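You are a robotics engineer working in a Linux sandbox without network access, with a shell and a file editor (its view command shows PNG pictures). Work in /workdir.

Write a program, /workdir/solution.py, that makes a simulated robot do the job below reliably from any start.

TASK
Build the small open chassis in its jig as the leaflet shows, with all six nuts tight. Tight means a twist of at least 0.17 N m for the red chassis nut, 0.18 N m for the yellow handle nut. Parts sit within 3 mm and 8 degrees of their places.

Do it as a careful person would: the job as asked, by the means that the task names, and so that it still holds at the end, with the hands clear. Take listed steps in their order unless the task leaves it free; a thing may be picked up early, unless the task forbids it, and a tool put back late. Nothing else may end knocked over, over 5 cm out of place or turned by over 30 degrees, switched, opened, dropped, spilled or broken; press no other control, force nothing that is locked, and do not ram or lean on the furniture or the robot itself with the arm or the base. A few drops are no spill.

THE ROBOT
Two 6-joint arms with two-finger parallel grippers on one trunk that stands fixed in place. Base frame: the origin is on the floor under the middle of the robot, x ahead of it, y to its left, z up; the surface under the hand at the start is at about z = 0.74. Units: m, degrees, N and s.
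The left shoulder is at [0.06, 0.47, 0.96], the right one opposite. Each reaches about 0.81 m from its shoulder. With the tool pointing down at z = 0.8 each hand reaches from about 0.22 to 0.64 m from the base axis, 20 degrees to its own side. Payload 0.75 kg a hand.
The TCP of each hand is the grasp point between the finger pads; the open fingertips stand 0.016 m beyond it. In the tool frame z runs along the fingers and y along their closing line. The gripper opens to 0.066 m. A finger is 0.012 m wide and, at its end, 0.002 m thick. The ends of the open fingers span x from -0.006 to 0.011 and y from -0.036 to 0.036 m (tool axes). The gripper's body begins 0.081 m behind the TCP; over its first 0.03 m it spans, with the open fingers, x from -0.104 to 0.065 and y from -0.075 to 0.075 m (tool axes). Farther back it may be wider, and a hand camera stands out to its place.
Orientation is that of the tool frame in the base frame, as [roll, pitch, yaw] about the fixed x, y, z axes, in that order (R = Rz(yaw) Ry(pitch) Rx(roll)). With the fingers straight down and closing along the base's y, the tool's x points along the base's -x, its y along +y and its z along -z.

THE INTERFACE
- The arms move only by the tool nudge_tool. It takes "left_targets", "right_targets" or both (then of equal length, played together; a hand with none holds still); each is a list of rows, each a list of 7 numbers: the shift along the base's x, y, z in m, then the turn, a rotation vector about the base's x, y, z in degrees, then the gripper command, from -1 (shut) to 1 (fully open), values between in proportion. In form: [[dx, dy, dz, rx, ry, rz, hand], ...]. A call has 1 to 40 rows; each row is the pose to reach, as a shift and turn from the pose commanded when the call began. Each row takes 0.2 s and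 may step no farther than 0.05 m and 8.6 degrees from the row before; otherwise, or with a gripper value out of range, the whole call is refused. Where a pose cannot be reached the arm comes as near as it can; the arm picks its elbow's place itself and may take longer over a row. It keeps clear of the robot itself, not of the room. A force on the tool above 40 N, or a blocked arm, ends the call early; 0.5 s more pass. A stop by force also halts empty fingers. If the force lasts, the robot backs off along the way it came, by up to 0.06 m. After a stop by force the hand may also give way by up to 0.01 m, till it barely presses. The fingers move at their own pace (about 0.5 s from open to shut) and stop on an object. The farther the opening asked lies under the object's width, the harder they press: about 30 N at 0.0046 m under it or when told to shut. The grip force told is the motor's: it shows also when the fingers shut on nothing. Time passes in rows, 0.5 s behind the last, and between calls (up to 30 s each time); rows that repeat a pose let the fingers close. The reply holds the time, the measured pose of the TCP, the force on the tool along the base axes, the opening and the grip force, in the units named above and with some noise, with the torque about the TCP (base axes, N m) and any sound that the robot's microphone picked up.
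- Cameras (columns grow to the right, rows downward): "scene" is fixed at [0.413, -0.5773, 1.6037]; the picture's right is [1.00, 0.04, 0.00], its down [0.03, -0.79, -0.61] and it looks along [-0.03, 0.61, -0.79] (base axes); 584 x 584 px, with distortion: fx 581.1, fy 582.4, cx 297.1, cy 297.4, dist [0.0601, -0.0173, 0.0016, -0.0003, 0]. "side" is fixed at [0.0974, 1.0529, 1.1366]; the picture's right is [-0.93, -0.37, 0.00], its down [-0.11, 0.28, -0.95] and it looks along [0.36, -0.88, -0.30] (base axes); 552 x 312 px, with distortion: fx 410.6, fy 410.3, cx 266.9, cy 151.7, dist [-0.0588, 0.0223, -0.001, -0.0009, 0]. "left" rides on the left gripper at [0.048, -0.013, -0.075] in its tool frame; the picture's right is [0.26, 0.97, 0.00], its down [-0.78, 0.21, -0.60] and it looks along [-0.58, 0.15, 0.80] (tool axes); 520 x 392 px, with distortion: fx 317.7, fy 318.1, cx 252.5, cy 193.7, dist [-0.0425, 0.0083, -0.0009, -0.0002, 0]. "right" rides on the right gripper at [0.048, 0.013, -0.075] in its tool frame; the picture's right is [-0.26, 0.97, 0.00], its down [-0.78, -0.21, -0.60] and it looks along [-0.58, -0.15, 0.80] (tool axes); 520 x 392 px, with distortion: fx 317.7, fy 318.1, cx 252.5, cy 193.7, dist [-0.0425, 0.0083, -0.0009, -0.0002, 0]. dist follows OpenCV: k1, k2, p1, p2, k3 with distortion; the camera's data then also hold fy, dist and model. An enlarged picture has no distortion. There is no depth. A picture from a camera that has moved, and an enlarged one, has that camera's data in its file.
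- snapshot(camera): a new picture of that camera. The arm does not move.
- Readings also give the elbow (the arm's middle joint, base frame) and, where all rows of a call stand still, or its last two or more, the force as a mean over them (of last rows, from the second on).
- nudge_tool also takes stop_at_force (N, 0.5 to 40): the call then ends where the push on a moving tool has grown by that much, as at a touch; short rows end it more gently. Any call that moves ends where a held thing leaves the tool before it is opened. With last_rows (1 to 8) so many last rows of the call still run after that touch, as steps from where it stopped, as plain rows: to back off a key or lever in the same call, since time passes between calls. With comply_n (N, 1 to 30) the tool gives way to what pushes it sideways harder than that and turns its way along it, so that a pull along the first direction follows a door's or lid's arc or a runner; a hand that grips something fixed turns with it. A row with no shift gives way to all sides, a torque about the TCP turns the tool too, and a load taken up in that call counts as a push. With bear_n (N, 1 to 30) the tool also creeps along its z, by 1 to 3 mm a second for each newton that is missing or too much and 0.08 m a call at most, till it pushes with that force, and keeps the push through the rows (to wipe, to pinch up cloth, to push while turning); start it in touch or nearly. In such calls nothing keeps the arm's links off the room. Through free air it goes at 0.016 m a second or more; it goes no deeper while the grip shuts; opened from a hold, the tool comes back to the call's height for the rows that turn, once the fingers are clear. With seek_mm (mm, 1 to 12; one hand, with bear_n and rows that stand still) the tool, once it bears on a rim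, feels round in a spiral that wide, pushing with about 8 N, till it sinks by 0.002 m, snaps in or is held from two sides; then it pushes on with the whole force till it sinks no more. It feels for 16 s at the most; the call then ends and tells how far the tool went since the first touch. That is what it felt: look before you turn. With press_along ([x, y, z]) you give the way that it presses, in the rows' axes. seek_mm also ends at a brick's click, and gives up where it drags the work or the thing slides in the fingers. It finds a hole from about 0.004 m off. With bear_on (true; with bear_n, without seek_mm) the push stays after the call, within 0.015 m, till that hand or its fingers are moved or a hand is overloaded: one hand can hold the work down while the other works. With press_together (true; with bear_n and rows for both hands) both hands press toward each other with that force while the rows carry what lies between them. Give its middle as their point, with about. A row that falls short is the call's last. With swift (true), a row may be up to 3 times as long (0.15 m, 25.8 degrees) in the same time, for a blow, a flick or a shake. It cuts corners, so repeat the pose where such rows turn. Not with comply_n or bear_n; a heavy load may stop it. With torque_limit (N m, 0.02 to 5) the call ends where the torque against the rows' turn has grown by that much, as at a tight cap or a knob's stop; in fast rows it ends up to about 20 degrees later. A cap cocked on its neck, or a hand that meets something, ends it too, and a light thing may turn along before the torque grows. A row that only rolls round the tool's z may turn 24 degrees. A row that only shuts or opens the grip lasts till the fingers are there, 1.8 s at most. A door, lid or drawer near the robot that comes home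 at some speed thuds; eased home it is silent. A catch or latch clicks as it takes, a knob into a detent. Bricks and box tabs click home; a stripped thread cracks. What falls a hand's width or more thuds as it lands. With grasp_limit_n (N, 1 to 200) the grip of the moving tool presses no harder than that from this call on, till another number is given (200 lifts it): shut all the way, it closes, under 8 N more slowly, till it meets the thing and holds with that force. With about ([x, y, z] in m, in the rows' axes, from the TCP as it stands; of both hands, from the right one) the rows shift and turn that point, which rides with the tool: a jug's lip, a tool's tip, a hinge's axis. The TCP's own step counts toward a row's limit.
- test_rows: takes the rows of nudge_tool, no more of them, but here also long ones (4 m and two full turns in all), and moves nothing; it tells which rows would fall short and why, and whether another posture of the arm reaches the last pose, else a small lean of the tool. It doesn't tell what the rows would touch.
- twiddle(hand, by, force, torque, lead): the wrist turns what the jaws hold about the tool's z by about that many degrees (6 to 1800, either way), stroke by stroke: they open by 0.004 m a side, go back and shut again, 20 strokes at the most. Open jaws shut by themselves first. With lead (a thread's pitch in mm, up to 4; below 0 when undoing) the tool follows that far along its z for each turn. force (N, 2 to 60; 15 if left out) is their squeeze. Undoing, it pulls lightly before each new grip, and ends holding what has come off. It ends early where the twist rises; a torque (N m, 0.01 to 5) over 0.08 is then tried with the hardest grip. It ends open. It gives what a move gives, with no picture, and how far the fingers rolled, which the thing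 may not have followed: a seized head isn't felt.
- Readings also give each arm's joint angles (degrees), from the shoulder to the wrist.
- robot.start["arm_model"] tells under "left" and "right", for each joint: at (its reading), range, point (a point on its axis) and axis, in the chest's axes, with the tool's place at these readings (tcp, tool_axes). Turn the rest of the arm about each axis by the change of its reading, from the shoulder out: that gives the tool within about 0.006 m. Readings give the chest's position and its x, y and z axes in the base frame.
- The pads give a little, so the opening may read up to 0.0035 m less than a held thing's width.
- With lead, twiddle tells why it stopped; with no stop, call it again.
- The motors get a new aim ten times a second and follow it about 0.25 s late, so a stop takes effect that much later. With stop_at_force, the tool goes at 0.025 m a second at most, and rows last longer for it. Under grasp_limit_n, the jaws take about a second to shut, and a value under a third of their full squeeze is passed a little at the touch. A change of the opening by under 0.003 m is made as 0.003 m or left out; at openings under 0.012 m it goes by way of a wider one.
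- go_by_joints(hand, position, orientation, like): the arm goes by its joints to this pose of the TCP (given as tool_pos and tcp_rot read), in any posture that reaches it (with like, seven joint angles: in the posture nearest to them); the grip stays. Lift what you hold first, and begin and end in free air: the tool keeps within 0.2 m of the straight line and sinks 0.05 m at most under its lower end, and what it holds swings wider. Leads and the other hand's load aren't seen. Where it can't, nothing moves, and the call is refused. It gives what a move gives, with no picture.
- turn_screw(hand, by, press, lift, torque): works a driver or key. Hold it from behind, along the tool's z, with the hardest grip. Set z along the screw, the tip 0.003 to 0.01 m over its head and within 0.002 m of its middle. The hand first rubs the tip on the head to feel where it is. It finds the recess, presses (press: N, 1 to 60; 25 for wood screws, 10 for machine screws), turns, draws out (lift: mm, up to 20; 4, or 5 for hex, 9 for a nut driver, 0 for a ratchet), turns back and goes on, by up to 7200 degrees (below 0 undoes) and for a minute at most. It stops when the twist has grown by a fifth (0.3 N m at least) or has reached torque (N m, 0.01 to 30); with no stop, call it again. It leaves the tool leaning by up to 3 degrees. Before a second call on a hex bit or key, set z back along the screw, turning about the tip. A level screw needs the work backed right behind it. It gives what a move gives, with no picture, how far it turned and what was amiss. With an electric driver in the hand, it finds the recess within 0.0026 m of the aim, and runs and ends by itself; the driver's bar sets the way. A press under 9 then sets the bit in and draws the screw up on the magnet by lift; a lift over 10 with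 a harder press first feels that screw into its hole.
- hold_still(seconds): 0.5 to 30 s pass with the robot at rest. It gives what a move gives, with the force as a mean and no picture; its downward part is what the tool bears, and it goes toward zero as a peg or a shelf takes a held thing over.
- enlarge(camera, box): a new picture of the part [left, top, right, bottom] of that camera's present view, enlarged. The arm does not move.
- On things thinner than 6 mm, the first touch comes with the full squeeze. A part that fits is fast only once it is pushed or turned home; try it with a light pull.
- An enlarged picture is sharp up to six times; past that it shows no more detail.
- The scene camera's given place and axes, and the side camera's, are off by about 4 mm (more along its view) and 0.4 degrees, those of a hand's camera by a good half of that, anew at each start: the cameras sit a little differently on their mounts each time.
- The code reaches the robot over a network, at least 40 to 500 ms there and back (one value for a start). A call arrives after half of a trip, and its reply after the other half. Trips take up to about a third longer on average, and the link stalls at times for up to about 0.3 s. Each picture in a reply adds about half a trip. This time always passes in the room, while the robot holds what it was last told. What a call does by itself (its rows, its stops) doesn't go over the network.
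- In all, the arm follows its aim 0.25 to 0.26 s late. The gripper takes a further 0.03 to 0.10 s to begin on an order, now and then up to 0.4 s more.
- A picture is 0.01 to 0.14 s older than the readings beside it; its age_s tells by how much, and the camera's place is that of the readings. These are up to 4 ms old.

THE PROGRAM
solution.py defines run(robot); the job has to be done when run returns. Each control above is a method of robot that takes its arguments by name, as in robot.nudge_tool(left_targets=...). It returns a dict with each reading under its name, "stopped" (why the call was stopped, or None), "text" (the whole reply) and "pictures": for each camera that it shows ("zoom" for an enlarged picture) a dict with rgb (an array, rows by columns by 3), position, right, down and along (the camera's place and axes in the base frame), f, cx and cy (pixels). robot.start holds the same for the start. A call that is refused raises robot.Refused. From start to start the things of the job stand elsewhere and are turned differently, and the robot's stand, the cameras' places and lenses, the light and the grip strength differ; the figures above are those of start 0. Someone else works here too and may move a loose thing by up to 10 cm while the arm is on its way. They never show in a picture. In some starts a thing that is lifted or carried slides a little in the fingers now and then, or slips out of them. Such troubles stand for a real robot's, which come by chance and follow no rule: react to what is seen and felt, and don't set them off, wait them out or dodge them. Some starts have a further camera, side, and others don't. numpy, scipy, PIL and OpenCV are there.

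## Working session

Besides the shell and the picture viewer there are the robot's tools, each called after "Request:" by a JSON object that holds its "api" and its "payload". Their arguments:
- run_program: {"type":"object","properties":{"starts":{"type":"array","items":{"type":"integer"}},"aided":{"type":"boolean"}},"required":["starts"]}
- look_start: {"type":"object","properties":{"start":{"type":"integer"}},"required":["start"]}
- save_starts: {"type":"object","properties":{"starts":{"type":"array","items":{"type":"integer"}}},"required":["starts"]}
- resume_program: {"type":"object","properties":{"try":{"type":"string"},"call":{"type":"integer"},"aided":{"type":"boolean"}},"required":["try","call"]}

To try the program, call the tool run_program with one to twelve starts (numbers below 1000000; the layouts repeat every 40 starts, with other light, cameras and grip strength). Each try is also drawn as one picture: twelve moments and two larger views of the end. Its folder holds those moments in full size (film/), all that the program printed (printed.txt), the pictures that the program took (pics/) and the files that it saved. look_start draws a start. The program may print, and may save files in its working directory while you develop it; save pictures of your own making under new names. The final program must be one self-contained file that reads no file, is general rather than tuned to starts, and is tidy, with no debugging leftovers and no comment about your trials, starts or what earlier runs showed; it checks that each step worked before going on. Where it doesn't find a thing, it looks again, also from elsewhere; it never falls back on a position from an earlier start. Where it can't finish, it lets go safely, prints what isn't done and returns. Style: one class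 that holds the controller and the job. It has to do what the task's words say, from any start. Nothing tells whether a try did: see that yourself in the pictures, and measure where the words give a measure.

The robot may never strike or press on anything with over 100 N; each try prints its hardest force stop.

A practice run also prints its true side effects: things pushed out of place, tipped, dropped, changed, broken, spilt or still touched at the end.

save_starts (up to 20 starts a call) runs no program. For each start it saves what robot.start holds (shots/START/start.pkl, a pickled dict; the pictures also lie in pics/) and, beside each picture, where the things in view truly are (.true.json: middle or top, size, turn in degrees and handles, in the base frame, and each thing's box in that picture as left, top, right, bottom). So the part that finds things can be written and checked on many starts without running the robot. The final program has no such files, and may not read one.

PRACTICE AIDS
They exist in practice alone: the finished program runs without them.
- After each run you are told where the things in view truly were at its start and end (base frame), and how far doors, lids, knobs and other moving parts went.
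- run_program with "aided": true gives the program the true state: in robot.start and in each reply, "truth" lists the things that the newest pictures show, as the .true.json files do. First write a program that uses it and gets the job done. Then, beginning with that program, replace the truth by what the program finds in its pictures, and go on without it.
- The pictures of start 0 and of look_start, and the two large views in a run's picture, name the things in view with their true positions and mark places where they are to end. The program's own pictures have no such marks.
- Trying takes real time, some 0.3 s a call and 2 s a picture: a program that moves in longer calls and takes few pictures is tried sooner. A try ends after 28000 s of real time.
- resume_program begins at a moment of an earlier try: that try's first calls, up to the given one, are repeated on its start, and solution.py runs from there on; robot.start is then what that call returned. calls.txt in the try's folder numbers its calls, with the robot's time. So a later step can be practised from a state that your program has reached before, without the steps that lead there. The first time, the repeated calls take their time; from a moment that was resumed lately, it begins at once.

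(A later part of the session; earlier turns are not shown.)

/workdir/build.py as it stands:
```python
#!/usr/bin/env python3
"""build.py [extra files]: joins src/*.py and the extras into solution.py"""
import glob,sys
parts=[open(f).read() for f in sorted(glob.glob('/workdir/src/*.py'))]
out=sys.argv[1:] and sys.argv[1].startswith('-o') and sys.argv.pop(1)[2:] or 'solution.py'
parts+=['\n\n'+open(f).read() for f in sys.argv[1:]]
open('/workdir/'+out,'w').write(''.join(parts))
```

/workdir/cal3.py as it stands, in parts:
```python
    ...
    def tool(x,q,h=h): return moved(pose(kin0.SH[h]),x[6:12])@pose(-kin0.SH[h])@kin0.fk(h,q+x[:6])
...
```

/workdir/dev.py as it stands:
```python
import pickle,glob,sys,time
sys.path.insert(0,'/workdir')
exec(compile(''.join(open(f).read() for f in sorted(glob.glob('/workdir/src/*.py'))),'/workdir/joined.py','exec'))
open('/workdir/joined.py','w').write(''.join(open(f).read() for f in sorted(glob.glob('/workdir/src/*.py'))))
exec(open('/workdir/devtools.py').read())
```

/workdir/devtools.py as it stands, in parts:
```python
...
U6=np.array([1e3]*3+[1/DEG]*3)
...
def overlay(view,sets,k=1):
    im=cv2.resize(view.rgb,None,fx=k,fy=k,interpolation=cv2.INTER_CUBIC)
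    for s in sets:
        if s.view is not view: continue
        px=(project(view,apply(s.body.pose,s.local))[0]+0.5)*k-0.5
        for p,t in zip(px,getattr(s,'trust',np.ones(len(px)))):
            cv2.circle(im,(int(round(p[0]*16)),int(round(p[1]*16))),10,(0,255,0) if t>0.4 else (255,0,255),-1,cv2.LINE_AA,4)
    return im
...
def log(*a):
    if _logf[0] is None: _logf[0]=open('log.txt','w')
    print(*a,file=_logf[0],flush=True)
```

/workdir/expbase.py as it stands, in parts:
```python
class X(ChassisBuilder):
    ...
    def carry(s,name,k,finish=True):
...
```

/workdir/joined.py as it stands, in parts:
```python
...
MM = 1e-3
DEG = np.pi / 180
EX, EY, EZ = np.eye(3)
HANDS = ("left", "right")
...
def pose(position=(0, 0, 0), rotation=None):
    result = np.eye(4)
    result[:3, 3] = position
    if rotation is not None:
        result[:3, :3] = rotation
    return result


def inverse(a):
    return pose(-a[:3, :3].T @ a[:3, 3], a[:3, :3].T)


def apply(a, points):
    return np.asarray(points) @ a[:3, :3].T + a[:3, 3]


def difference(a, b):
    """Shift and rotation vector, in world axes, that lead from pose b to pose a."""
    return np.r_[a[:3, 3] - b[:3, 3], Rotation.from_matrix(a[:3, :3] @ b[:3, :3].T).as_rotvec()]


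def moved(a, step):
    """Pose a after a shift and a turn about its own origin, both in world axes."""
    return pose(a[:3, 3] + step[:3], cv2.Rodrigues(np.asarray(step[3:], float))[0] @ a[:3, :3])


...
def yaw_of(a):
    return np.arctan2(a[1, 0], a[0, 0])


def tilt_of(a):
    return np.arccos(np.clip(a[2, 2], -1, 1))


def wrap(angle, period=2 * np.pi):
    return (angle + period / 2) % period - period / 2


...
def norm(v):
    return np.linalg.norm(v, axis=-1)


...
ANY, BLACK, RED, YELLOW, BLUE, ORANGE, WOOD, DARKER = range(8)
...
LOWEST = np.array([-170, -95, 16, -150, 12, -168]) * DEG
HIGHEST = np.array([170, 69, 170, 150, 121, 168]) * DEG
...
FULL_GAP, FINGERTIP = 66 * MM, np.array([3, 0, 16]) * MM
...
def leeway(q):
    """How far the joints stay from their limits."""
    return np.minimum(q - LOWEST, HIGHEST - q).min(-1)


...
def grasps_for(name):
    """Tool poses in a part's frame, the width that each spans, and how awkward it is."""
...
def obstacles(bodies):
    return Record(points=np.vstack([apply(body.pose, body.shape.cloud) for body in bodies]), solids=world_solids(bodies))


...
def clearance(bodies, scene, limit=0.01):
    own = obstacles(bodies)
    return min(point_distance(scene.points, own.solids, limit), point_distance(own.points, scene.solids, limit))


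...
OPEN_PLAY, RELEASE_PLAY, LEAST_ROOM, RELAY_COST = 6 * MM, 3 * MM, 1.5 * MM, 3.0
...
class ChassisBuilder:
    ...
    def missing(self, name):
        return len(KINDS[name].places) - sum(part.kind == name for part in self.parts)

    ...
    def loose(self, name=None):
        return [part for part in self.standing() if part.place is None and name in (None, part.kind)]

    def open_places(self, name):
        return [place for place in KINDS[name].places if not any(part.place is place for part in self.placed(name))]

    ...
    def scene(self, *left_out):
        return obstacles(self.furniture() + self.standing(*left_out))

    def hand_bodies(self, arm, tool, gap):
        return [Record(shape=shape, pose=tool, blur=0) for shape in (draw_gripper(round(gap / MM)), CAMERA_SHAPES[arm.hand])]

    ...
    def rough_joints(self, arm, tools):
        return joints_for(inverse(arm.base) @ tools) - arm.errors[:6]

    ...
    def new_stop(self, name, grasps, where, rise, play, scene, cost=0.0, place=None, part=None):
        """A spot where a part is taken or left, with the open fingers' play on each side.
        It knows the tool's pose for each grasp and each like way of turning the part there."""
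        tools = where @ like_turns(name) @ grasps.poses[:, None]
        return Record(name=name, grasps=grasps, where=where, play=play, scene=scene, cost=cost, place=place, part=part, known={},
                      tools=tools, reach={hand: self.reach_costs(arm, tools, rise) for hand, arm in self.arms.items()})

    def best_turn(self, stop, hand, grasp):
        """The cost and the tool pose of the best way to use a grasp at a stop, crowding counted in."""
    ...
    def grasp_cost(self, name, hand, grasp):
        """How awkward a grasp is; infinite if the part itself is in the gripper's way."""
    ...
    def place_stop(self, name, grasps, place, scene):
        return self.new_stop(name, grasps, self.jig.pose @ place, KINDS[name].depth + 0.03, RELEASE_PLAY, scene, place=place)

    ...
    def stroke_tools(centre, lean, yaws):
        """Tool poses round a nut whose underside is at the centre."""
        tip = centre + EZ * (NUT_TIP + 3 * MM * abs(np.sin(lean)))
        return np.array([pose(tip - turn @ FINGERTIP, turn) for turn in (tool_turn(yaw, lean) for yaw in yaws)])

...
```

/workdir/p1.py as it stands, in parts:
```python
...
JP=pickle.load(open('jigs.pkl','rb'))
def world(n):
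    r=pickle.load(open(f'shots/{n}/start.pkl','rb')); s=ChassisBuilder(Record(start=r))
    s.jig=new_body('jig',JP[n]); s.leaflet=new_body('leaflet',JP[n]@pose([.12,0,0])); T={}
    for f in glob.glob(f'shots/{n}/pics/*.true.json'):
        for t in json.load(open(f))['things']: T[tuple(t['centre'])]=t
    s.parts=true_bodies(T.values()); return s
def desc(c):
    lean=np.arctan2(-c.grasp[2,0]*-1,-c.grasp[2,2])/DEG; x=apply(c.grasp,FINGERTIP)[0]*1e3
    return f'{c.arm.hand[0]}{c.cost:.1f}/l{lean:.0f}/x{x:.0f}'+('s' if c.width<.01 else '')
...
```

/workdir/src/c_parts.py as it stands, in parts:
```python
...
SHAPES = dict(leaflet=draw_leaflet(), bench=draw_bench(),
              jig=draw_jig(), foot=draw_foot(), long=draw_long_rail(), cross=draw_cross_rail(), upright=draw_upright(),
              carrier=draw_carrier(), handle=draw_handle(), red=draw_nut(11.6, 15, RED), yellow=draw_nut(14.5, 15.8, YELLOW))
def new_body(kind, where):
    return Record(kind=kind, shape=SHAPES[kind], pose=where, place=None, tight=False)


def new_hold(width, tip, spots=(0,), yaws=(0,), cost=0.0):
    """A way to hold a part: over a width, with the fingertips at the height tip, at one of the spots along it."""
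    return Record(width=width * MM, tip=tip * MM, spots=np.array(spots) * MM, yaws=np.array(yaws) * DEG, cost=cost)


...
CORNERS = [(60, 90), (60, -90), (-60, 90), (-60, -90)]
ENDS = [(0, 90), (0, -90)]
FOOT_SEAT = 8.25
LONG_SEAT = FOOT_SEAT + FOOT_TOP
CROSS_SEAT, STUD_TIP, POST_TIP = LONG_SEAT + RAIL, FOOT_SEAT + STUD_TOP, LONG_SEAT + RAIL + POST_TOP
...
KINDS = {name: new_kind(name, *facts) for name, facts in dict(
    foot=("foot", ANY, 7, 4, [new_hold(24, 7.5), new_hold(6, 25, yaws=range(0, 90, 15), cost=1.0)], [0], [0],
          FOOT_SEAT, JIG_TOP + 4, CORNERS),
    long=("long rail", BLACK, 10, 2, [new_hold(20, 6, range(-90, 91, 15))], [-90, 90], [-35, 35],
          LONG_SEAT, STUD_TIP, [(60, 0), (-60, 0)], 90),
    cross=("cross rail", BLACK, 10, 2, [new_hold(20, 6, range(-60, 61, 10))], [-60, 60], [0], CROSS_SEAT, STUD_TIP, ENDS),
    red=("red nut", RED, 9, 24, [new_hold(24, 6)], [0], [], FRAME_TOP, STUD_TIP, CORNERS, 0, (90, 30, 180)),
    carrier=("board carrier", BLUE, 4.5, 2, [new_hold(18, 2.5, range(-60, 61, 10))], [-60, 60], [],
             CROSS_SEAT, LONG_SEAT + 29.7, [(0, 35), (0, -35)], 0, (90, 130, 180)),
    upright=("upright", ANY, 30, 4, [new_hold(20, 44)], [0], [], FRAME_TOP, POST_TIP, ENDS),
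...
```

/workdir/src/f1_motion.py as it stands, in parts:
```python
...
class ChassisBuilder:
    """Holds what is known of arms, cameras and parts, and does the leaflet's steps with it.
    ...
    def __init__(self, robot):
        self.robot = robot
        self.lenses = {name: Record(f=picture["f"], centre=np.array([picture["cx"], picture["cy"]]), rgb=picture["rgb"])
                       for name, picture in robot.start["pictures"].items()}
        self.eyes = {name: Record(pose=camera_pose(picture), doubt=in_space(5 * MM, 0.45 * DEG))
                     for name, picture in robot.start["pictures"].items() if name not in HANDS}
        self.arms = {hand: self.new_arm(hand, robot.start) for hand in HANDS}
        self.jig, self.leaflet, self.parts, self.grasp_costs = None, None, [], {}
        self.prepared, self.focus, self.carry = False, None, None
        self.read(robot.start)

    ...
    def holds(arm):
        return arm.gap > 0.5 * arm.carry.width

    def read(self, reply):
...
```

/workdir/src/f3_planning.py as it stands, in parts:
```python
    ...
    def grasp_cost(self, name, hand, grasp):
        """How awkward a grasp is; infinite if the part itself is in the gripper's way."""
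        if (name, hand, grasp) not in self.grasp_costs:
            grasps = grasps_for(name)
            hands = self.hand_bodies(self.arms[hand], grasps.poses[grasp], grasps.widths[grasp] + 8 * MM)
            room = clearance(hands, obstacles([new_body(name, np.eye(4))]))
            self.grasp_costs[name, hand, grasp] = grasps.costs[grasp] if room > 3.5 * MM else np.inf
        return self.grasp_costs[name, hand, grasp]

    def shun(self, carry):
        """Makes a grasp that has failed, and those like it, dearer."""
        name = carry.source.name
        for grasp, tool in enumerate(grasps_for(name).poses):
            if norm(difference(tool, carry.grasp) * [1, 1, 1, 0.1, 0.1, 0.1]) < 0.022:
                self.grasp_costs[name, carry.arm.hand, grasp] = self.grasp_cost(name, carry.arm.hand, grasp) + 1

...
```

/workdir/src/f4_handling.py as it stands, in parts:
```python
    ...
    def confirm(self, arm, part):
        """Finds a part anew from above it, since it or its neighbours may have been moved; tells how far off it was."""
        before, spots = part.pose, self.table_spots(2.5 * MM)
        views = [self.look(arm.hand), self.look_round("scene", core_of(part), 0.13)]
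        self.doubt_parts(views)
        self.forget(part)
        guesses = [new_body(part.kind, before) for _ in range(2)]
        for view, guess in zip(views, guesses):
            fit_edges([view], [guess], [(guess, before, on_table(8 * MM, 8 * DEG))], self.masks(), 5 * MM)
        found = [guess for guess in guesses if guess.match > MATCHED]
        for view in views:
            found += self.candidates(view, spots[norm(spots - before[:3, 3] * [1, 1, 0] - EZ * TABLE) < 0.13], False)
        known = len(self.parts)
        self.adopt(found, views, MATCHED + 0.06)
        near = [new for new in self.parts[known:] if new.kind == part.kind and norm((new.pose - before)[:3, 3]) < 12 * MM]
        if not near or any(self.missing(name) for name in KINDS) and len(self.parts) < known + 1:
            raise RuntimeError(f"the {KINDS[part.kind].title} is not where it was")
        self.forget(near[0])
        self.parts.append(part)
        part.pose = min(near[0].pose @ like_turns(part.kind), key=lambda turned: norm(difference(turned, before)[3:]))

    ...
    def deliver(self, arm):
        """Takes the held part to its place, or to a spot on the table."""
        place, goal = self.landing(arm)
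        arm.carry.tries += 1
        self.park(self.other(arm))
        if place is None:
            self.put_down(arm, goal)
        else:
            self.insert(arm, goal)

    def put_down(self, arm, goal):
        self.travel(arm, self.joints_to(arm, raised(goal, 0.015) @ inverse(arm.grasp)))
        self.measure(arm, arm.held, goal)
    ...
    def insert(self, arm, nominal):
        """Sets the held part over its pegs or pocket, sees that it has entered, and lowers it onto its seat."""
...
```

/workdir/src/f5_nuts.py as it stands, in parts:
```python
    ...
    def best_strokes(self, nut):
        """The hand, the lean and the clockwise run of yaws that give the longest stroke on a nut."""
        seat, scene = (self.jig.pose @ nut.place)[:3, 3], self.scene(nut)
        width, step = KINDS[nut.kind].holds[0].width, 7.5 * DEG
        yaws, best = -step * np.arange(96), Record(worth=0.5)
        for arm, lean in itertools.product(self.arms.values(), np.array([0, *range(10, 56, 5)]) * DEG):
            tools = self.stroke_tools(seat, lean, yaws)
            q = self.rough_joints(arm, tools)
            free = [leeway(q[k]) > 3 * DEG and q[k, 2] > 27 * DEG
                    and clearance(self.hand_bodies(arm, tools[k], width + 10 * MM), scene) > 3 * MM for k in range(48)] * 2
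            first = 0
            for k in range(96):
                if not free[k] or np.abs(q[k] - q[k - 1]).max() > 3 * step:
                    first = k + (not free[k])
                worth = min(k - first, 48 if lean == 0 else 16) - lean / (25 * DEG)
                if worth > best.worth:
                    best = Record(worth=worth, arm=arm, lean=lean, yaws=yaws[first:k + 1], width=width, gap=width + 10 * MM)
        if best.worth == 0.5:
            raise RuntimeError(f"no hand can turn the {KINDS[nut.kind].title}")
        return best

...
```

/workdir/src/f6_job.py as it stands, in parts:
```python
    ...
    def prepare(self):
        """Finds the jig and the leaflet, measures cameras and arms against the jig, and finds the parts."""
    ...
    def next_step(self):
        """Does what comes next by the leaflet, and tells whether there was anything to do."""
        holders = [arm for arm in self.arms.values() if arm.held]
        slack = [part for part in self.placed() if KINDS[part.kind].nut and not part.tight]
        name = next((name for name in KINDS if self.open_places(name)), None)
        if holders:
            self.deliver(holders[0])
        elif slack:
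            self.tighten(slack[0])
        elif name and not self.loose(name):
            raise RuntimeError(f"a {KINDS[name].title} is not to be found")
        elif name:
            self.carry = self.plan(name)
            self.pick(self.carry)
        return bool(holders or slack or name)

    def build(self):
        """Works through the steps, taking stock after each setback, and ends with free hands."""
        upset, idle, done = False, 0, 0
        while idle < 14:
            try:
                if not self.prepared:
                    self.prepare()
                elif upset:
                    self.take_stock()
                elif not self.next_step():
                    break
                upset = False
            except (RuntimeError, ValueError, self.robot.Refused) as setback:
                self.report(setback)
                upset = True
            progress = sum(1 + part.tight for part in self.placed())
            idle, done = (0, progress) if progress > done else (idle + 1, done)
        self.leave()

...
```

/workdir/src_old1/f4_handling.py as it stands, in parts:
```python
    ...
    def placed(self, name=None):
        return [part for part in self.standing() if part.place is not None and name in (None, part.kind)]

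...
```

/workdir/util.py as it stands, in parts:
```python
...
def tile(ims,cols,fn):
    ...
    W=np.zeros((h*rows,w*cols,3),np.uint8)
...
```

```bash
cd /workdir && cat > p2.py <<'E'
from p1 import *
def built(n,upto):
    s=world(n); s.parts=[]
    for name,kind in KINDS.items():
        for k,pl in enumerate(kind.places):
            if (name,k)==upto: return s
            p=new_body(name,s.jig.pose@pl); p.place=pl; s.parts.append(p)
    return s
if __name__=='__main__':
  for n in map(int,sys.argv[1:]):
    print(n,(JP[n][:2,3]*1e3).round(), yaw_of(JP[n])/DEG, [a.base[:3,3] for a in world(n).arms.values()])
    for first in (0,1):
        s=built(n,('carrier',0)); K=KINDS['carrier']; g=grasps_for('carrier')
        for k in (first,1-first):
            st=s.place_stop('carrier',g,K.places[k],s.scene()); res=[]
            for h in HANDS:
                for i in range(len(g.poses)):
                    c=s.grasp_cost('carrier',h,i)
                    if c<np.inf:
                        c+=s.best_turn(st,h,i)[0]
                        if c<np.inf: res.append((round(c,1),h[0],round(apply(g.poses[i],FINGERTIP)[0]*1e3),round(np.arctan2(g.poses[i][0,2],-g.poses[i][2,2])/DEG)))
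            print(' carrier',k,len(res),sorted(res)[:6])
            p=new_body('carrier',s.jig.pose@K.places[k]); p.place=K.places[k]; s.parts.append(p)
    s=built(n,('carrier',0))
    for nut in [p for p in s.parts if p.kind=='red']:
        seat=nut.pose[:3,3]; scene=s.scene(nut); print(' nut',nut.place[:2,3])
        for arm in s.arms.values():
            for lean in (0,10,20,30,40,50):
                yaws=-7.5*DEG*np.arange(48)+180*DEG; tools=s.stroke_tools(seat,lean*DEG,yaws); q=s.rough_joints(arm,tools); row=''
                for k in range(48):
                    if q[k,2]<=27*DEG: row+='e'
                    elif leeway(q[k])<=3*DEG: row+=str(1+np.argmin(np.minimum(q[k]-LOWEST,HIGHEST-q[k])))
                    else:
                        hb=s.hand_bodies(arm,tools[k],.034)
                        row+='.' if clearance(hb,scene)>3*MM else ('L' if clearance(hb,obstacles([s.leaflet]))<=3*MM else 'x')
                if row.count('e')<48: print('   ',arm.hand[0],'%2d'%lean,row)
E
OMP_NUM_THREADS=1 python3 p2.py 12 19
```

```text
12 [528. 105.] -0.25937883374631404 [array([0.06, 0.47, 0.96]), array([ 0.06, -0.47,  0.96])]
 carrier 0 167 [(np.float64(0.5), 'l', -30, 5), (np.float64(0.5), 'l', -20, 10), (np.float64(0.6), 'l', -30, 10), (np.float64(0.6), 'l', -20, 15), (np.float64(0.6), 'l', -10, 20), (np.float64(0.8), 'l', -30, 15)]
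 carrier 1 162 [(np.float64(0.6), 'l', -30, 10), (np.float64(0.6), 'l', -20, 10), (np.float64(0.6), 'l', -20, 15), (np.float64(0.6), 'l', -10, 20), (np.float64(0.8), 'l', -30, 5), (np.float64(0.8), 'l', -30, 15)]
 carrier 1 162 [(np.float64(0.6), 'l', -30, 10), (np.float64(0.6), 'l', -20, 10), (np.float64(0.6), 'l', -20, 15), (np.float64(0.6), 'l', -10, 20), (np.float64(0.8), 'l', -30, 5), (np.float64(0.8), 'l', -30, 15)]
 carrier 0 167 [(np.float64(0.5), 'l', -30, 5), (np.float64(0.5), 'l', -20, 10), (np.float64(0.6), 'l', -30, 10), (np.float64(0.6), 'l', -20, 15), (np.float64(0.6), 'l', -10, 20), (np.float64(0.8), 'l', -30, 15)]
 nut [0.06 0.09]
    l  0 ..6666.x...........eeeeeeeeeeeeeeeeeee...x......
    l 10 eeeeeeeeeeeeeeee.x.....xxxxxx..x........eeeeeeee
    l 20 eeeeeeeeeeeeeeee.xxxxx.xxxxxxxxx........eeeeeeee
    l 30 eeeeeeeeeeeeeeeeexxxxxxxxxxxxxxx........eeeeeeee
    l 40 eeeeeeeeeeeeeeeeexxxxxxxxxx555xx.......2eeeeeeee
    l 50 eeeeeeeeeeeeeeeee2xxxxxxxx5545xx.......eeeeeeeee
 nut [ 0.06 -0.09]
    l 30 eeeeeeeeeeeeeeeeeeeeeeeeeee2xxxx2eeeeeeeeeeeeeee
    l 40 eeeeeeeeeeeeeeeeeeeeeeeeexxxxxxx...eeeeeeeeeeeee
    l 50 eeeeeeeeeeeeeeeeeeeeeeeexxxxx55x....eeeeeeeeeeee
    r 40 eeeeeeeeeeeeeee2.xxxxx2eeeeeeeeeeeeeeeeeeeeeeeee
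    r 50 eeeeeeeeeeeeee...xxxxxx2eeeeeeeeeeeeeeeeeeeeeeee
 nut [-0.06  0.09]
    l  0 ...6666..........x.............x................
    l 10 xxx6666x.................................x.....x
    l 20 xxx6666x.................................xxxxx.x
    l 30 xxx6666x.................................xxxxxxx
    l 40 eeeeeeeeeee................5555..........xxxxxxe
    l 50 eeeeeeeeeeee2...............44...........xxxx2ee
 nut [-0.06 -0.09]
    l 10 eeeeeeeeeeeeeeeeeeeeee..................eeeeeeee
    l 20 eeeeeeeeeeeeeeeeeeeee....................eeeeeee
    l 30 eeeeeeeeeeeeeeeeeeee2....................eeeeeee
    l 40 eeeeeeeeeeeeeeeeeeee2.........55.........eeeeeee
    l 50 eeeeeeeeeeeeeeeeeeee2........5555........eeeeeee
    r 20 eeeeeeeeee...............eeeeeeeeeeeeeeeeeeeeeee
    r 30 eeeeeeeee..................eeeeeeeeeeeeeeeeeeeee
    r 40 eeeeeeeee..................eeeeeeeeeeeeeeeeeeeee
    r 50 eeeeeeee2.......5555.......eeeeeeeeeeeeeeeeeeeee
19 [525.  64.] -0.2506699437953699 [array([0.06, 0.47, 0.96]), array([ 0.06, -0.47,  0.96])]
 carrier 0 167 [(np.float64(0.5), 'l', -30, 5), (np.float64(0.5), 'l', -20, 10), (np.float64(0.6), 'l', -30, 10), (np.float64(0.6), 'l', -20, 15), (np.float64(0.6), 'l', -10, 20), (np.float64(0.8), 'l', -30, 15)]
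 carrier 1 203 [(np.float64(0.9), 'l', -20, 20), (np.float64(0.9), 'l', -10, 20), (np.float64(1.0), 'l', -10, 25), (np.float64(1.0), 'l', 0, 25), (np.float64(1.1), 'l', -30, 15), (np.float64(1.1), 'l', -30, 20)]
 carrier 1 203 [(np.float64(0.9), 'l', -20, 20), (np.float64(0.9), 'l', -10, 20), (np.float64(1.0), 'l', -10, 25), (np.float64(1.0), 'l', 0, 25), (np.float64(1.1), 'l', -30, 15), (np.float64(1.1), 'l', -30, 20)]
 carrier 0 167 [(np.float64(0.5), 'l', -30, 5), (np.float64(0.5), 'l', -20, 10), (np.float64(0.6), 'l', -30, 10), (np.float64(0.6), 'l', -20, 15), (np.float64(0.6), 'l', -10, 20), (np.float64(0.8), 'l', -30, 15)]
 nut [0.06 0.09]
    l 10 eeeeeeeeeeeeeeeeeeee...xxxxxx..x.....eeeeeeeeeee
    l 20 eeeeeeeeeeeeeeeeeeexxx.xxxxxxxxx.......eeeeeeeee
    l 30 eeeeeeeeeeeeeeeeeexxxxxxxxxxxxxx.......eeeeeeeee
    l 40 eeeeeeeeeeeeeeeeee2xxxxxxxxx5xxx.......eeeeeeeee
    l 50 eeeeeeeeeeeeeeeeee2xxxxxxxx5455x......2eeeeeeeee
 nut [ 0.06 -0.09]
    l 40 eeeeeeeeeeeeeeeeeeeeeeeeeee2xxxx.2eeeeeeeeeeeeee
    l 50 eeeeeeeeeeeeeeeeeeeeeeeee2xxxxxx...eeeeeeeeeeeee
    r 30 eeeeeeeeeeeeeee..xxxxxxeeeeeeeeeeeeeeeeeeeeeeeee
    r 40 eeeeeeeeeeeee....xxxxxxxxeeeeeeeeeeeeeeeeeeeeeee
    r 50 eeeeeeeeeeee2....x555xxxx2eeeeeeeeeeeeeeeeeeeeee
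 nut [-0.06  0.09]
    l  0 ....6666.........x.............x................
    l 10 xxx66666.................................x.....x
    l 20 xxx66666.................................xxxxx.x
    l 30 eeeeeeeeeee..............................xxxxxxx
    l 40 eeeeeeeeeeeee..............55555.........xxxxxee
    l 50 eeeeeeeeeeeeee2.............444..........xxx2eee
    r 50 eeeeeeeeeeeeee2....2eeeeeeeeeeeeeeeeeeeeeeeeeeee
 nut [-0.06 -0.09]
    l 20 eeeeeeeeeeeeeeeeeeeeeeee..............eeeeeeeeee
    l 30 eeeeeeeeeeeeeeeeeeeeeee.................eeeeeeee
    l 40 eeeeeeeeeeeeeeeeeeeeee2.................eeeeeeee
    l 50 eeeeeeeeeeeeeeeeeeeeee2......5555.......eeeeeeee
    r 10 eeeeeeex.....................eeeeeeeeeeeeeeeeeee
    r 20 eeeeeeex.....................eeeeeeeeeeeeeeeeeee
    r 30 eeeeeeex.....................eeeeeeeeeeeeeeeeeee
    r 40 eeeeeeex.........55..........eeeeeeeeeeeeeeeeeee
    r 50 eeeeeee2........5555.........eeeeeeeeeeeeeeeeeee
```

```bash
cd /workdir && cat > p3.py <<'E'
from p1 import *
for n in map(int,sys.argv[1:]):
    s=world(n)
    for p in s.parts: print(n,p.kind,((inverse(s.jig.pose)@p.pose)[:2,3]*1e3).round(),round(yaw_of(p.pose)/DEG),end=' | ')
    print()
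    s.parts=[p for p in s.parts if p.kind in('carrier','handle','upright','yellow')]
    g=grasps_for('carrier')
    for p in s.loose('carrier'):
        st=s.new_stop('carrier',g,p.pose,0.1,OPEN_PLAY,s.scene(p),part=p); res=[]
        for h in HANDS:
            print(h,np.isfinite(st.reach[h].min(1)).sum())
            for i in range(len(g.poses)):
                c=s.grasp_cost('carrier',h,i)
                if c<np.inf:
                    c+=s.best_turn(st,h,i)[0]
                    if c<np.inf: res.append((float(round(c,1)),h[0],round(apply(g.poses[i],FINGERTIP)[0]*1e3),round(np.arctan2(g.poses[i][0,2],-g.poses[i][2,2])/DEG)))
        print(p.pose[:3,3],len(res),sorted(res)[:8])
E
OMP_NUM_THREADS=1 python3 p3.py 12 19
```

```text
12 foot [-181.  -52.] 24 | 12 foot [ -33. -231.] 40 | 12 foot [-182. -307.] -118 | 12 foot [-181. -169.] 67 | 12 long [-17. 157.] -5 | 12 cross [-52. 290.] -10 | 12 upright [-169.  419.] -91 | 12 carrier [ 161. -309.] 81 | 12 long [-56. 221.] -8 | 12 cross [-13. 367.] -11 | 12 upright [112. 256.] 40 | 12 carrier [ -17. -345.] -93 | 12 handle [ -18. -181.] -3 | 12 red [-112. -346.] 92 | 12 red [ -35. -496.] 153 | 12 red [ -77. -288.] 137 | 
left 0
right 0
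[ 0.69 -0.2   0.74] 0 []
left 0
right 260
[ 0.51 -0.24  0.74] 254 [(1.1, 'r', 0, 0), (1.2, 'r', -10, 0), (1.2, 'r', -10, 5), (1.2, 'r', 0, -5), (1.2, 'r', 0, 5), (1.2, 'r', 10, 0), (1.2, 'r', 10, 5), (1.3, 'r', -20, 0)]
19 foot [-127.   50.] -169 | 19 foot [-129.  -85.] 19 | 19 foot [-188.  118.] -166 | 19 foot [-119.  -19.] -72 | 19 long [-78. 186.] -8 | 19 cross [ 81. 257.] -9 | 19 upright [ 40. 469.] -64 | 19 carrier [ 209. -358.] -88 | 19 long [-95. 375.] 179 | 19 cross [ 76. 308.] 2 | 19 upright [185. 316.] -50 | 19 carrier [ -27. -446.] 118 | 19 handle [ -47. -187.] 8 | 19 red [-146. -420.] -148 | 19 red [   0. -275.] -130 | 19 red [   2. -341.] 178 | 
left 0
right 0
[ 0.73 -0.29  0.74] 0 []
left 0
right 260
[ 0.5  -0.38  0.74] 254 [(1.2, 'r', -10, 0), (1.2, 'r', 0, 0), (1.2, 'r', 0, 5), (1.2, 'r', 10, 0), (1.3, 'r', -10, -5), (1.3, 'r', -10, 5), (1.3, 'r', 0, -5), (1.3, 'r', 10, -5)]
```

```bash
cd /workdir && cat > p4.py <<'E'
from p1 import *
for n in range(20):
    s=world(n); print(n,(JP[n][:2,3]*1e3).round().astype(int),end=' ')
    for k in ('long','cross','carrier','handle'):
        print(k[:2],*['(%d,%d,%d)'%(*(p.pose[:2,3]*1e3),wrap(yaw_of(p.pose),np.pi)/DEG) for p in s.parts if p.kind==k],end=' ')
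    print('far',max(round(min(norm(p.pose[:2,3]-a.base[:2,3]) for a in s.arms.values())*1e3) for p in s.parts))
E
OMP_NUM_THREADS=1 python3 p4.py
```

```text
0 [475 145] lo (429,329,1) (461,377,2) cr (496,438,13) (550,542,-21) ca (495,-78,0) (561,-189,-15) ha (379,-33,4) far 675
1 [480 150] lo (434,330,9) (457,393,6) cr (490,460,-2) (599,526,7) ca (491,-119,-2) (366,-147,-83) ha (461,-31,5) far 595
2 [473  -3] lo (435,182,1) (501,237,-7) cr (496,301,-4) (523,372,-14) ca (503,-221,-6) (537,-299,0) ha (471,-154,1) far 676
3 [478  50] lo (378,227,-5) (466,289,6) cr (584,341,2) (524,448,-22) ca (554,-301,5) (563,-206,-6) ha (427,-111,-22) far 568
4 [425  31] lo (393,153,2) (413,206,0) cr (472,259,-4) (476,346,14) ca (445,-236,-1) (424,-307,-21) ha (416,-186,-3) far 603
5 [477 157] lo (463,323,0) (505,392,1) cr (450,453,-4) (470,501,-1) ca (482,-106,-4) (666,-202,85) ha (402,-38,-17) far 663
6 [484 109] lo (462,287,-1) (402,332,4) cr (438,398,-2) (393,490,-13) ca (462,-72,-7) (444,-256,2) ha (340,3,89) far 630
7 [477 -51] lo (374,107,18) (437,176,-1) cr (633,240,6) (620,319,-29) ca (443,-270,-7) (504,-451,79) ha (460,-222,0) far 617
8 [428  10] lo (333,136,0) (412,236,-1) cr (410,282,0) (330,361,14) ca (422,-274,5) (619,-298,-11) ha (423,-168,-2) far 589
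9 [486  48] lo (468,219,12) (440,288,1) cr (553,342,-6) (566,415,-22) ca (633,-380,-3) (573,-231,51) ha (443,-109,2) far 580
10 [433 100] lo (386,286,-3) (409,342,3) cr (512,391,0) (465,452,2) ca (434,-130,-4) (460,-189,11) ha (333,-28,-11) far 652
11 [479  50] lo (313,350,84) (480,266,21) cr (508,357,1) (539,400,-3) ca (498,-168,-2) (544,-331,-4) ha (465,-121,3) far 569
12 [528 105] lo (512,262,-4) (473,326,-7) cr (477,395,-10) (517,472,-11) ca (687,-205,81) (509,-240,86) ha (509,-76,-3) far 681
13 [533   1] lo (482,162,4) (509,228,2) cr (463,294,2) (507,356,5) ca (500,-254,-29) (429,-441,18) ha (488,-161,-6) far 616
14 [432  61] lo (553,502,-11) (400,266,6) cr (527,330,4) (338,421,-33) ca (643,-276,-11) (438,-352,11) ha (410,-122,0) far 614
15 [531  -4] lo (527,167,4) (517,218,4) cr (565,299,-3) (564,339,-2) ca (669,-405,45) (449,-286,-72) ha (461,-149,-17) far 613
16 [421 100] lo (384,285,0) (318,339,6) cr (492,399,-9) (543,468,-13) ca (437,-134,4) (482,-208,2) ha (405,-56,-13) far 539
17 [513 154] lo (509,337,-2) (552,393,-3) cr (651,452,-4) (630,538,4) ca (524,-102,2) (485,-301,-45) ha (443,-42,2) far 699
18 [429  57] lo (316,226,24) (399,483,-18) cr (415,326,3) (557,391,13) ca (381,-195,-6) (562,-378,-77) ha (401,-130,1) far 661
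19 [525  64] lo (448,251,-7) (432,440,0) cr (607,321,-9) (602,372,2) ca (732,-294,-88) (496,-381,-61) ha (477,-122,7) far 695
```

```bash
cd /workdir && python3 - <<'E'
import re
def sub(f,a,b,cnt=1):
    s=open('src/'+f).read(); assert a in s,(f,a); open('src/'+f,'w').write(s.replace(a,b,cnt))
sub('c_parts.py','''    long=("long rail", BLACK, 10, 2, [new_hold(20, 6, range(-90, 91, 15))], [-90, 90], [-35, 35],
          LONG_SEAT, STUD_TIP, [(60, 0), (-60, 0)], 90),
    cross=("cross rail", BLACK, 10, 2, [new_hold(20, 6, range(-60, 61, 10))], [-60, 60], [0], CROSS_SEAT, STUD_TIP, ENDS),''',
'''    long=("long rail", BLACK, 10, 2, [new_hold(20, 6, range(-90, 91, 15)), new_hold(5, 21, (-35, 35), ROUND, 9)],
          [-90, 90], [-35, 35], LONG_SEAT, STUD_TIP, [(60, 0), (-60, 0)], 90),
    cross=("cross rail", BLACK, 10, 2, [new_hold(20, 6, range(-60, 61, 10)), new_hold(5, 40, (0,), ROUND, 5)],
           [-60, 60], [0], CROSS_SEAT, STUD_TIP, ENDS),''')
sub('c_parts.py','''[new_hold(18, 2.5, range(-60, 61, 10))], [-60, 60], [],
             CROSS_SEAT,''','''[new_hold(18, 2.5, range(-60, 61, 10)), new_hold(6.5, 9.5, (-38, 38), ROUND, 4)],
             [-60, 60], [], CROSS_SEAT,''')
sub('c_parts.py','ENDS = [(0, 90), (0, -90)]\n','ENDS = [(0, 90), (0, -90)]\nROUND = range(0, 180, 15)\n')
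sub('f3_planning.py','grasps.costs[grasp] if room > 3.5 * MM else np.inf','grasps.costs[grasp] + (0 if room > 3.5 * MM else 3 if room > 0.3 * MM else np.inf)')
sub('f1_motion.py','arm.gap > 0.5 * arm.carry.width','arm.gap > 0.5 * arm.carry.width - 1.5 * MM')
sub('f5_nuts.py','''        width, step = KINDS[nut.kind].holds[0].width, 7.5 * DEG
        yaws, best = -step * np.arange(96), Record(worth=0.5)''','''        width, step = KINDS[nut.kind].holds[0].width, 3 * DEG
        yaws, best = -step * np.arange(240), Record(worth=1)''')
sub('f5_nuts.py','''q[k, 2] > 27 * DEG
                    and clearance(self.hand_bodies(arm, tools[k], width + 10 * MM), scene) > 3 * MM for k in range(48)] * 2
            first = 0
            for k in range(96):''','''q[k, 2] > 25 * DEG
                    and clearance(self.hand_bodies(arm, tools[k], width + 8 * MM), scene) > 2 * MM for k in range(120)] * 2
            first = 0
            for k in range(240):''')
sub('f5_nuts.py','''min(k - first, 48 if lean == 0 else 16) - lean / (25 * DEG)''','''min(k - first, 120 if lean == 0 else 40) * (1 - lean / (300 * DEG))''')
sub('f5_nuts.py','gap=width + 10 * MM)\n        if best.worth == 0.5:','gap=width + 8 * MM)\n        if best.worth == 1:')
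E
sed -i 's/lean=np.arctan2(-c.grasp\[2,0\]\*-1,-c.grasp\[2,2\])\/DEG/lean=np.arctan2(-c.grasp[2,0],-c.grasp[2,2])\/DEG/' p1.py
(OMP_NUM_THREADS=1 python3 p1.py 12 13 15 > /tmp/a.txt 2>&1 &) ; OMP_NUM_THREADS=1 python3 p1.py 19 17 0; sleep 20; cat /tmp/a.txt
```

```text
19 [525.  64.] 16 park [90, -60] | foot r2.3/l30/x0s l0.8/l10/x0 l1.5/l20/x0s l0.5/l-0/x0 | long l3.1/l35/x-30 l0.2/l5/x0 | cross l3.9/l25/x-60 l0.4/l10/x-20 | red r2.1/l35/x0 [r45:33] r0.1/l-0/x0> l0.5/l15/x0 [l10:60] r0.3/l10/x0 [r10:120] r0.1/l-0/x0> l0.1/l-0/x0 [l0:327] | carrier r4.3/l40/x-30 r12.3/l45/x-38s | upright l3.9/l50/x0 l0.2/l10/x0 | handle r0.1/l-0/x0> l1.2/l25/x-16 | yellow r1.3/l25/x0 [r40:120] r0.1/l-0/x0> l0.2/l5/x0 [l0:327]
17 [513. 154.] 28 park [0, -60] | foot l1.8/l20/x0s l0.6/l-0/x0 l1.0/l-0/x0s r2.7/l35/x0s> l0.5/l-0/x0 | long l0.6/l15/x-15 l0.1/l-0/x0 | cross l0.5/l15/x-10 l0.4/l10/x-20 | red r4.0/l50/x0 [l40:45] r1.2/l25/x0 [l0:327] r0.1/l-0/x0> l0.1/l-0/x0 [l0:327] r0.1/l-0/x0> l0.1/l-0/x0 [l0:330] | carrier r2.3/l10/x-10> l1.6/l10/x-20 r2.4/l10/x-10> l1.6/l10/x-20 | upright l1.2/l25/x0 l0.0/l-0/x0 | handle l1.9/l30/x-16 | yellow r2.9/l40/x0 [l15:120] r0.1/l-0/x0> l0.1/l-0/x0 [l0:327]
0 [475. 145.] 29 park [90, -60] | foot l1.3/l20/x0 l0.5/l-0/x0 l0.5/l-0/x0 l2.7/l30/x0s | long l0.2/l5/x0 l0.1/l-0/x0 | cross l0.5/l10/x-20 l0.5/l10/x-20 | red l0.7/l20/x0 [l35:57] r0.7/l20/x0 [l0:327] r1.3/l30/x0> l0.1/l-0/x0 [l0:327] r0.1/l-0/x0> l0.1/l-0/x0 [l0:327] | carrier r2.2/l5/x0> l1.6/l10/x-20 r2.2/l5/x-10> l1.6/l10/x-20 | upright l0.6/l20/x0 l0.1/l-0/x0 | handle l0.7/l15/x-8 | yellow r2.0/l30/x0 [l10:120] r0.1/l-0/x0> l0.1/l-0/x0 [l0:327]
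12 [528. 105.] 20 park [60, -60] | foot l2.6/l35/x0s l0.9/l15/x0 r0.0/l-0/x0> l0.6/l10/x0 r0.0/l-0/x0> l0.5/l-0/x0 | long l2.0/l25/x-30 l0.6/l-0/x30 | cross l2.0/l20/x-30 l0.4/l10/x-20 | red r3.2/l40/x0 [l45:30] r0.8/l20/x0 [l10:120] r0.1/l-0/x0> l0.3/l10/x0 [l0:123] r0.1/l-0/x0> l0.1/l-0/x0 [l0:327] | carrier r2.2/l-0/x0> l1.6/l10/x-20 r8.6/l25/x38s> l1.5/l10/x-20 | upright l2.6/l40/x0 l0.1/l5/x0 | handle r0.4/l10/x-16> l0.7/l20/x-8 | yellow r2.1/l30/x0 [l40:117] r0.1/l-0/x0> l0.1/l-0/x0 [l0:327]
13 [533.   1.] 14 park [60, 0] | foot r1.9/l30/x0 l2.0/l20/x0s l3.1/l35/x0s l0.6/l-0/x0 | long l8.1/l40/x-90 l1.5/l15/x-15 | cross l0.5/l10/x-20> r0.5/l10/x-20 l0.5/l10/x-20 | red r1.2/l25/x0 [r40:42] r0.1/l-0/x0> l1.2/l25/x0 [l45:42] r0.1/l-0/x0 [r0:327] r2.4/l35/x0 [l0:327] | carrier r2.2/l20/x-20 r2.1/l-0/x0> l2.0/l20/x-20 | upright l0.0/l-0/x0> r0.9/l25/x0 l0.9/l25/x0 | handle r3.0/l40/x-16 | yellow r0.5/l15/x0 [r15:120] r0.1/l-0/x0> l0.5/l15/x0 [l15:120]
15 [531.  -4.] 12 park [60, -60] | foot l1.9/l20/x0s r1.6/l20/x0s l0.5/l-0/x0 l3.0/l35/x0s | long l7.6/l40/x-90 l0.8/l15/x-15 | cross l1.0/l10/x-30 l0.5/l10/x-20> r0.5/l10/x-20 | red r0.1/l-0/x0> l1.2/l25/x0 [l40:42] r1.6/l25/x0 [r35:39] r2.4/l35/x0 [l0:327] r0.1/l-0/x0 [r0:327] | carrier r4.2/l35/x-40 r2.2/l20/x-10 | upright l1.0/l25/x0 l0.1/l-0/x0> r0.8/l20/x0 | handle r2.9/l35/x-24 | yellow r0.1/l-0/x0> l0.5/l15/x0 [l15:120] r0.5/l15/x0 [r15:120]
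```

```bash
cd /workdir && python3 - <<'E'
def sub(f,a,b,cnt=1):
    s=open('src/'+f).read(); assert a in s,(f,a); open('src/'+f,'w').write(s.replace(a,b,cnt))
sub('f6_job.py','''            self.carry = self.plan(name)
            self.pick(self.carry)''','''            carry = self.plan(name)
            self.shun(carry, 1)
            self.pick(carry)''')
sub('f3_planning.py','''    def shun(self, carry):
        """Makes a grasp that has failed, and those like it, dearer."""''','''    def shun(self, carry, extra):
        """Makes a grasp and those like it dearer, as they stay unless it works out."""''')
sub('f3_planning.py','carry.arm.hand, grasp) + 1','carry.arm.hand, grasp) + extra')
sub('f4_handling.py','''            self.insert(arm, goal)
''','''            self.insert(arm, goal)
        if arm.carry.tries == 1:
            self.shun(arm.carry, -1)
''')
sub('f1_motion.py','self.prepared, self.focus, self.carry = False, None, None','self.prepared, self.focus = False, None')
sub('f4_handling.py','''        if not near or any(self.missing(name) for name in KINDS) and len(self.parts) < known + 1:''','''        if not near:''')
sub('f4_handling.py','''since it or its neighbours may have been moved; tells how far off it was."""''','''since it or its neighbours may have been moved."""''')
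sub('f6_job.py','''        upset, idle, done = False, 0, 0
        while idle < 14:
            try:
                if not self.prepared:
                    self.prepare()
                elif upset:
                    self.take_stock()
                elif not self.next_step():
                    break
                upset = False
            except (RuntimeError, ValueError, self.robot.Refused) as setback:
                self.report(setback)
                upset = True
''','''        idle, done = 0, 0
        while idle < 24:
            try:
                if not self.prepared:
                    self.prepare()
                elif self.upset:
                    self.take_stock()
                elif not self.next_step():
                    break
                self.upset = False
            except (RuntimeError, ValueError, self.robot.Refused) as setback:
                self.report(setback)
                self.upset = True
''')
sub('f1_motion.py','self.prepared, self.focus = False, None','self.prepared, self.upset, self.focus = False, False, None')
E
cat > expbase.py <<'E'
import traceback, copy
def f1(v): return '['+' '.join('%.1f'%x for x in np.ravel(v))+']'
class Stop(Exception): pass
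class X(ChassisBuilder):
    ncall=0; told=[]; nfit=0; save=True; now=0; nset=0; truth=[]; until=None; MAXSET=8
    def say(s,*a): log(f'{s.ncall:4d} {s.now:5.0f}s',*a)
    def read(s,r):
        super().read(r); s.now=r['time_s']
        if s.ncall and r['stopped']: s.say('STOPPED',r['stopped'][:300])
        new=[l[:200] for l in r.get('text','').split('\n') if not l.startswith(('left_','right_','time_s','chest','moved','held still')) and (l[:14] not in s.told or 'ound' in l or 'heard' in l)]
        if new and s.ncall: s.say('TEXT',new); s.told=s.told+[l[:14] for l in new]
    def call(s,name,**a):
        s.ncall+=1; return super().call(name,**a)
    def look(s,*a,**k):
        s.ncall+=1; return super().look(*a,**k)
    def rel(s,p,ref=None):
        ref=s.jig.pose if ref is None else ref
        return f1(difference(p,ref)*U6)
    def fit(s,views,movers,start=3*MM):
        b=[m.pose for m,_ in movers]; e=[v.eye.pose for v in views]; t=time.process_time()
        sets=super().fit(views,movers,start); s.nfit+=1
        if movers:
            m=movers[0][0]
            s.say(f'    fit{s.nfit} {m.kind} m={m.match:.2f} n={m.seen:.0f} d',s.rel(m.pose,b[0]),'sd',f1(np.sqrt(np.diag(m.covariance))*U6),'eyes',[round(float(v.eye.match),2) for v in views],s.rel(views[0].eye.pose,e[0]),f'{time.process_time()-t:.1f}s')
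        if s.save: tile([overlay(v,sets) for v in views],3,f'fit{s.nfit:03d}.jpg')
        return sets
    def measure(s,a,part,goal,thorough=False):
        r=super().measure(a,part,goal,thorough)
        d=difference(part.pose,goal); d[5]=wrap(yaw_of(part.pose)-yaw_of(goal),2*np.pi/KINDS[part.kind].turns)
        d[3:5]=(goal[:3,:3]@np.cross(EZ,goal[:3,:3].T@part.pose[:3,2]))[:2]
        s.say('   measured',part.kind,f1(d*U6),'F',f1(a.force),'gap %.1f'%(a.gap*1e3)); return r
    def settle(s,a,f,g,*x,**k):
        n=s.ncall; r=super().settle(a,f,g,*x,**k); s.say('    settle',s.ncall-n,'%.2f'%(r*1e3),s.rel(a.tool@f,g)); return r
    def travel(s,a,goal,gap=None):
        t=time.process_time(); super().travel(a,goal,gap); s.say('  travel',a.hand,f1(goal/DEG),f1((a.q-goal)/DEG),f'{time.process_time()-t:.1f}s')
    def plan(s,name):
        t=time.process_time(); c=super().plan(name)
        s.say('PLAN',name,c.arm.hand,'cost %.1f'%c.cost,'w',c.width*1e3,'tip',f1(apply(c.grasp,FINGERTIP)*1e3),'lean %.0f'%(np.arccos(-c.grasp[2,2])/DEG),'from',s.rel(c.source.where),'to',s.rel(c.target.where),'relay' if c.target.place is None else '',f'{time.process_time()-t:.1f}s'); return c
    def pick(s,c):
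        super().pick(c); s.say(' picked gap %.1f'%(c.arm.gap*1e3),'sq',c.arm.squeeze,'tips in part',f1(apply(inverse(c.arm.grasp),FINGERTIP)*1e3))
    def deliver(s,a):
        p=a.held; super().deliver(a); s.say('DELIVERED',p.kind,s.rel(p.pose),p.place is not None)
    def best_strokes(s,n):
        b=super().best_strokes(n); s.say('STROKES',b.arm.hand,'lean %.0f'%(b.lean/DEG),f1(b.yaws[[0,-1]]/DEG)); return b
    def stroke(s,st,c,yaws,grip):
        f=super().stroke(st,c,yaws,grip); s.say('     stroke',grip,{k:round(float(v)*(1e3 if k in('gap',) else 1/DEG if k=='lag' else 1),2) if np.ndim(v)==0 else f1(v) for k,v in vars(f).items()}); return f
    def tighten(s,n):
        super().tighten(n); s.say('TIGHT',n.kind,s.rel(n.pose))
    def survey(s,focus=None):
        t=time.process_time(); super().survey(focus)
        s.say('SURVEY',None if focus is None else f1(focus*1e3),'missing',{n:s.missing(n) for n in KINDS if s.missing(n)},f'{time.process_time()-t:.0f}s')
        s.say('   ',' '.join(f"{p.kind}{'*' if p.place is not None else ''}{f1(np.r_[difference(p.pose,s.jig.pose)[:3]*1e3,tilt_of(p.pose)/DEG])}" for p in s.parts))
    def report(s,e):
        tb=traceback.extract_tb(e.__traceback__)
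        s.say('SETBACK',repr(e)[:300],'<',' '.join(f'{f.name}:{f.lineno}' for f in tb[1:] if f.name not in('call','read'))); s.nset+=1
        print(f'{s.ncall} {s.now:.0f}s',str(e)[:150])
        if s.nset>s.MAXSET: raise Stop()
    def next_step(s):
        s.dump()
        if s.until and not s.open_places(s.until) and all(p.tight for p in s.placed() if KINDS[p.kind].nut): raise Stop()
        return super().next_step()
    def take_stock(s):
        s.dump(); super().take_stock()
    def dump(s):
        try: s.call('hold_still',seconds=0.5)
        except RuntimeError as e: s.say('dump',e)
        d={k:v for k,v in s.__dict__.items() if k not in('robot','nset','until','MAXSET')}
        for a in s.arms.values():
            if a.carry:
                for st in (a.carry.source,a.carry.target): st.scene=st.tools=st.reach=st.known=st.grasps=None
        for l in s.lenses.values(): l.rgb=l.rgb[...,:0]
        with open(f'state_{s.ncall}_{s.now:.1f}_{s.arms["left"].q[0]/DEG:.0f}.pkl','wb') as f:
            p=pickle.Pickler(f); ids={id(v):('shape',k) for k,v in SHAPES.items()}
            ids.update({id(pl):('place',n,k) for n,kind in KINDS.items() for k,pl in enumerate(kind.places)})
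            p.persistent_id=lambda o: ids.get(id(o)); p.dump(d)
        s.say('DUMP')
    @classmethod
    def load(cls,robot,path):
        s=cls.__new__(cls); u=pickle.Unpickler(open(path,'rb'))
        u.persistent_load=lambda k: SHAPES[k[1]] if k[0]=='shape' else KINDS[k[1]].places[k[2]]
        s.__dict__.update(u.load()); s.robot=robot; return s
    @classmethod
    def open(cls,robot):
        t=robot.start['time_s']
        if t<1: return cls(robot)
        c=sorted(glob.glob('/workdir/runs/*/state_*_*_*.pkl'),key=lambda f:abs(float(f.split('_')[-2])-t))
        best=None
        for f in c[:6]:
            s=cls.load(robot,f); q=[a.q for a in s.arms.values()]; ChassisBuilder.read(s,robot.start)
            e=max(np.abs(a.q-b).max() for a,b in zip(s.arms.values(),q))/DEG+abs(float(f.split('_')[-2])-t)
            if best is None or e<best[0]: best=(e,s,f)
        log('RESUMED',best[2],best[0]); return best[1]
def go(robot,cls=None,**k):
    s=(cls or X).open(robot); s.__dict__.update(k)
    try: s.build()
    except Stop: print('stopped early')
    except Exception: log(traceback.format_exc()); print(traceback.format_exc()[-600:])
    s.say('END cpu %.0f'%time.process_time()); print('end',s.ncall,s.now,len(s.placed()),sum(p.tight for p in s.placed()))
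E
cat > e10.py <<'E'
def run(robot): go(robot,until='cross',MAXSET=5)
E
python3 build.py devtools.py expbase.py e10.py && python3 -c "import solution"
```

```text
(no output)
```

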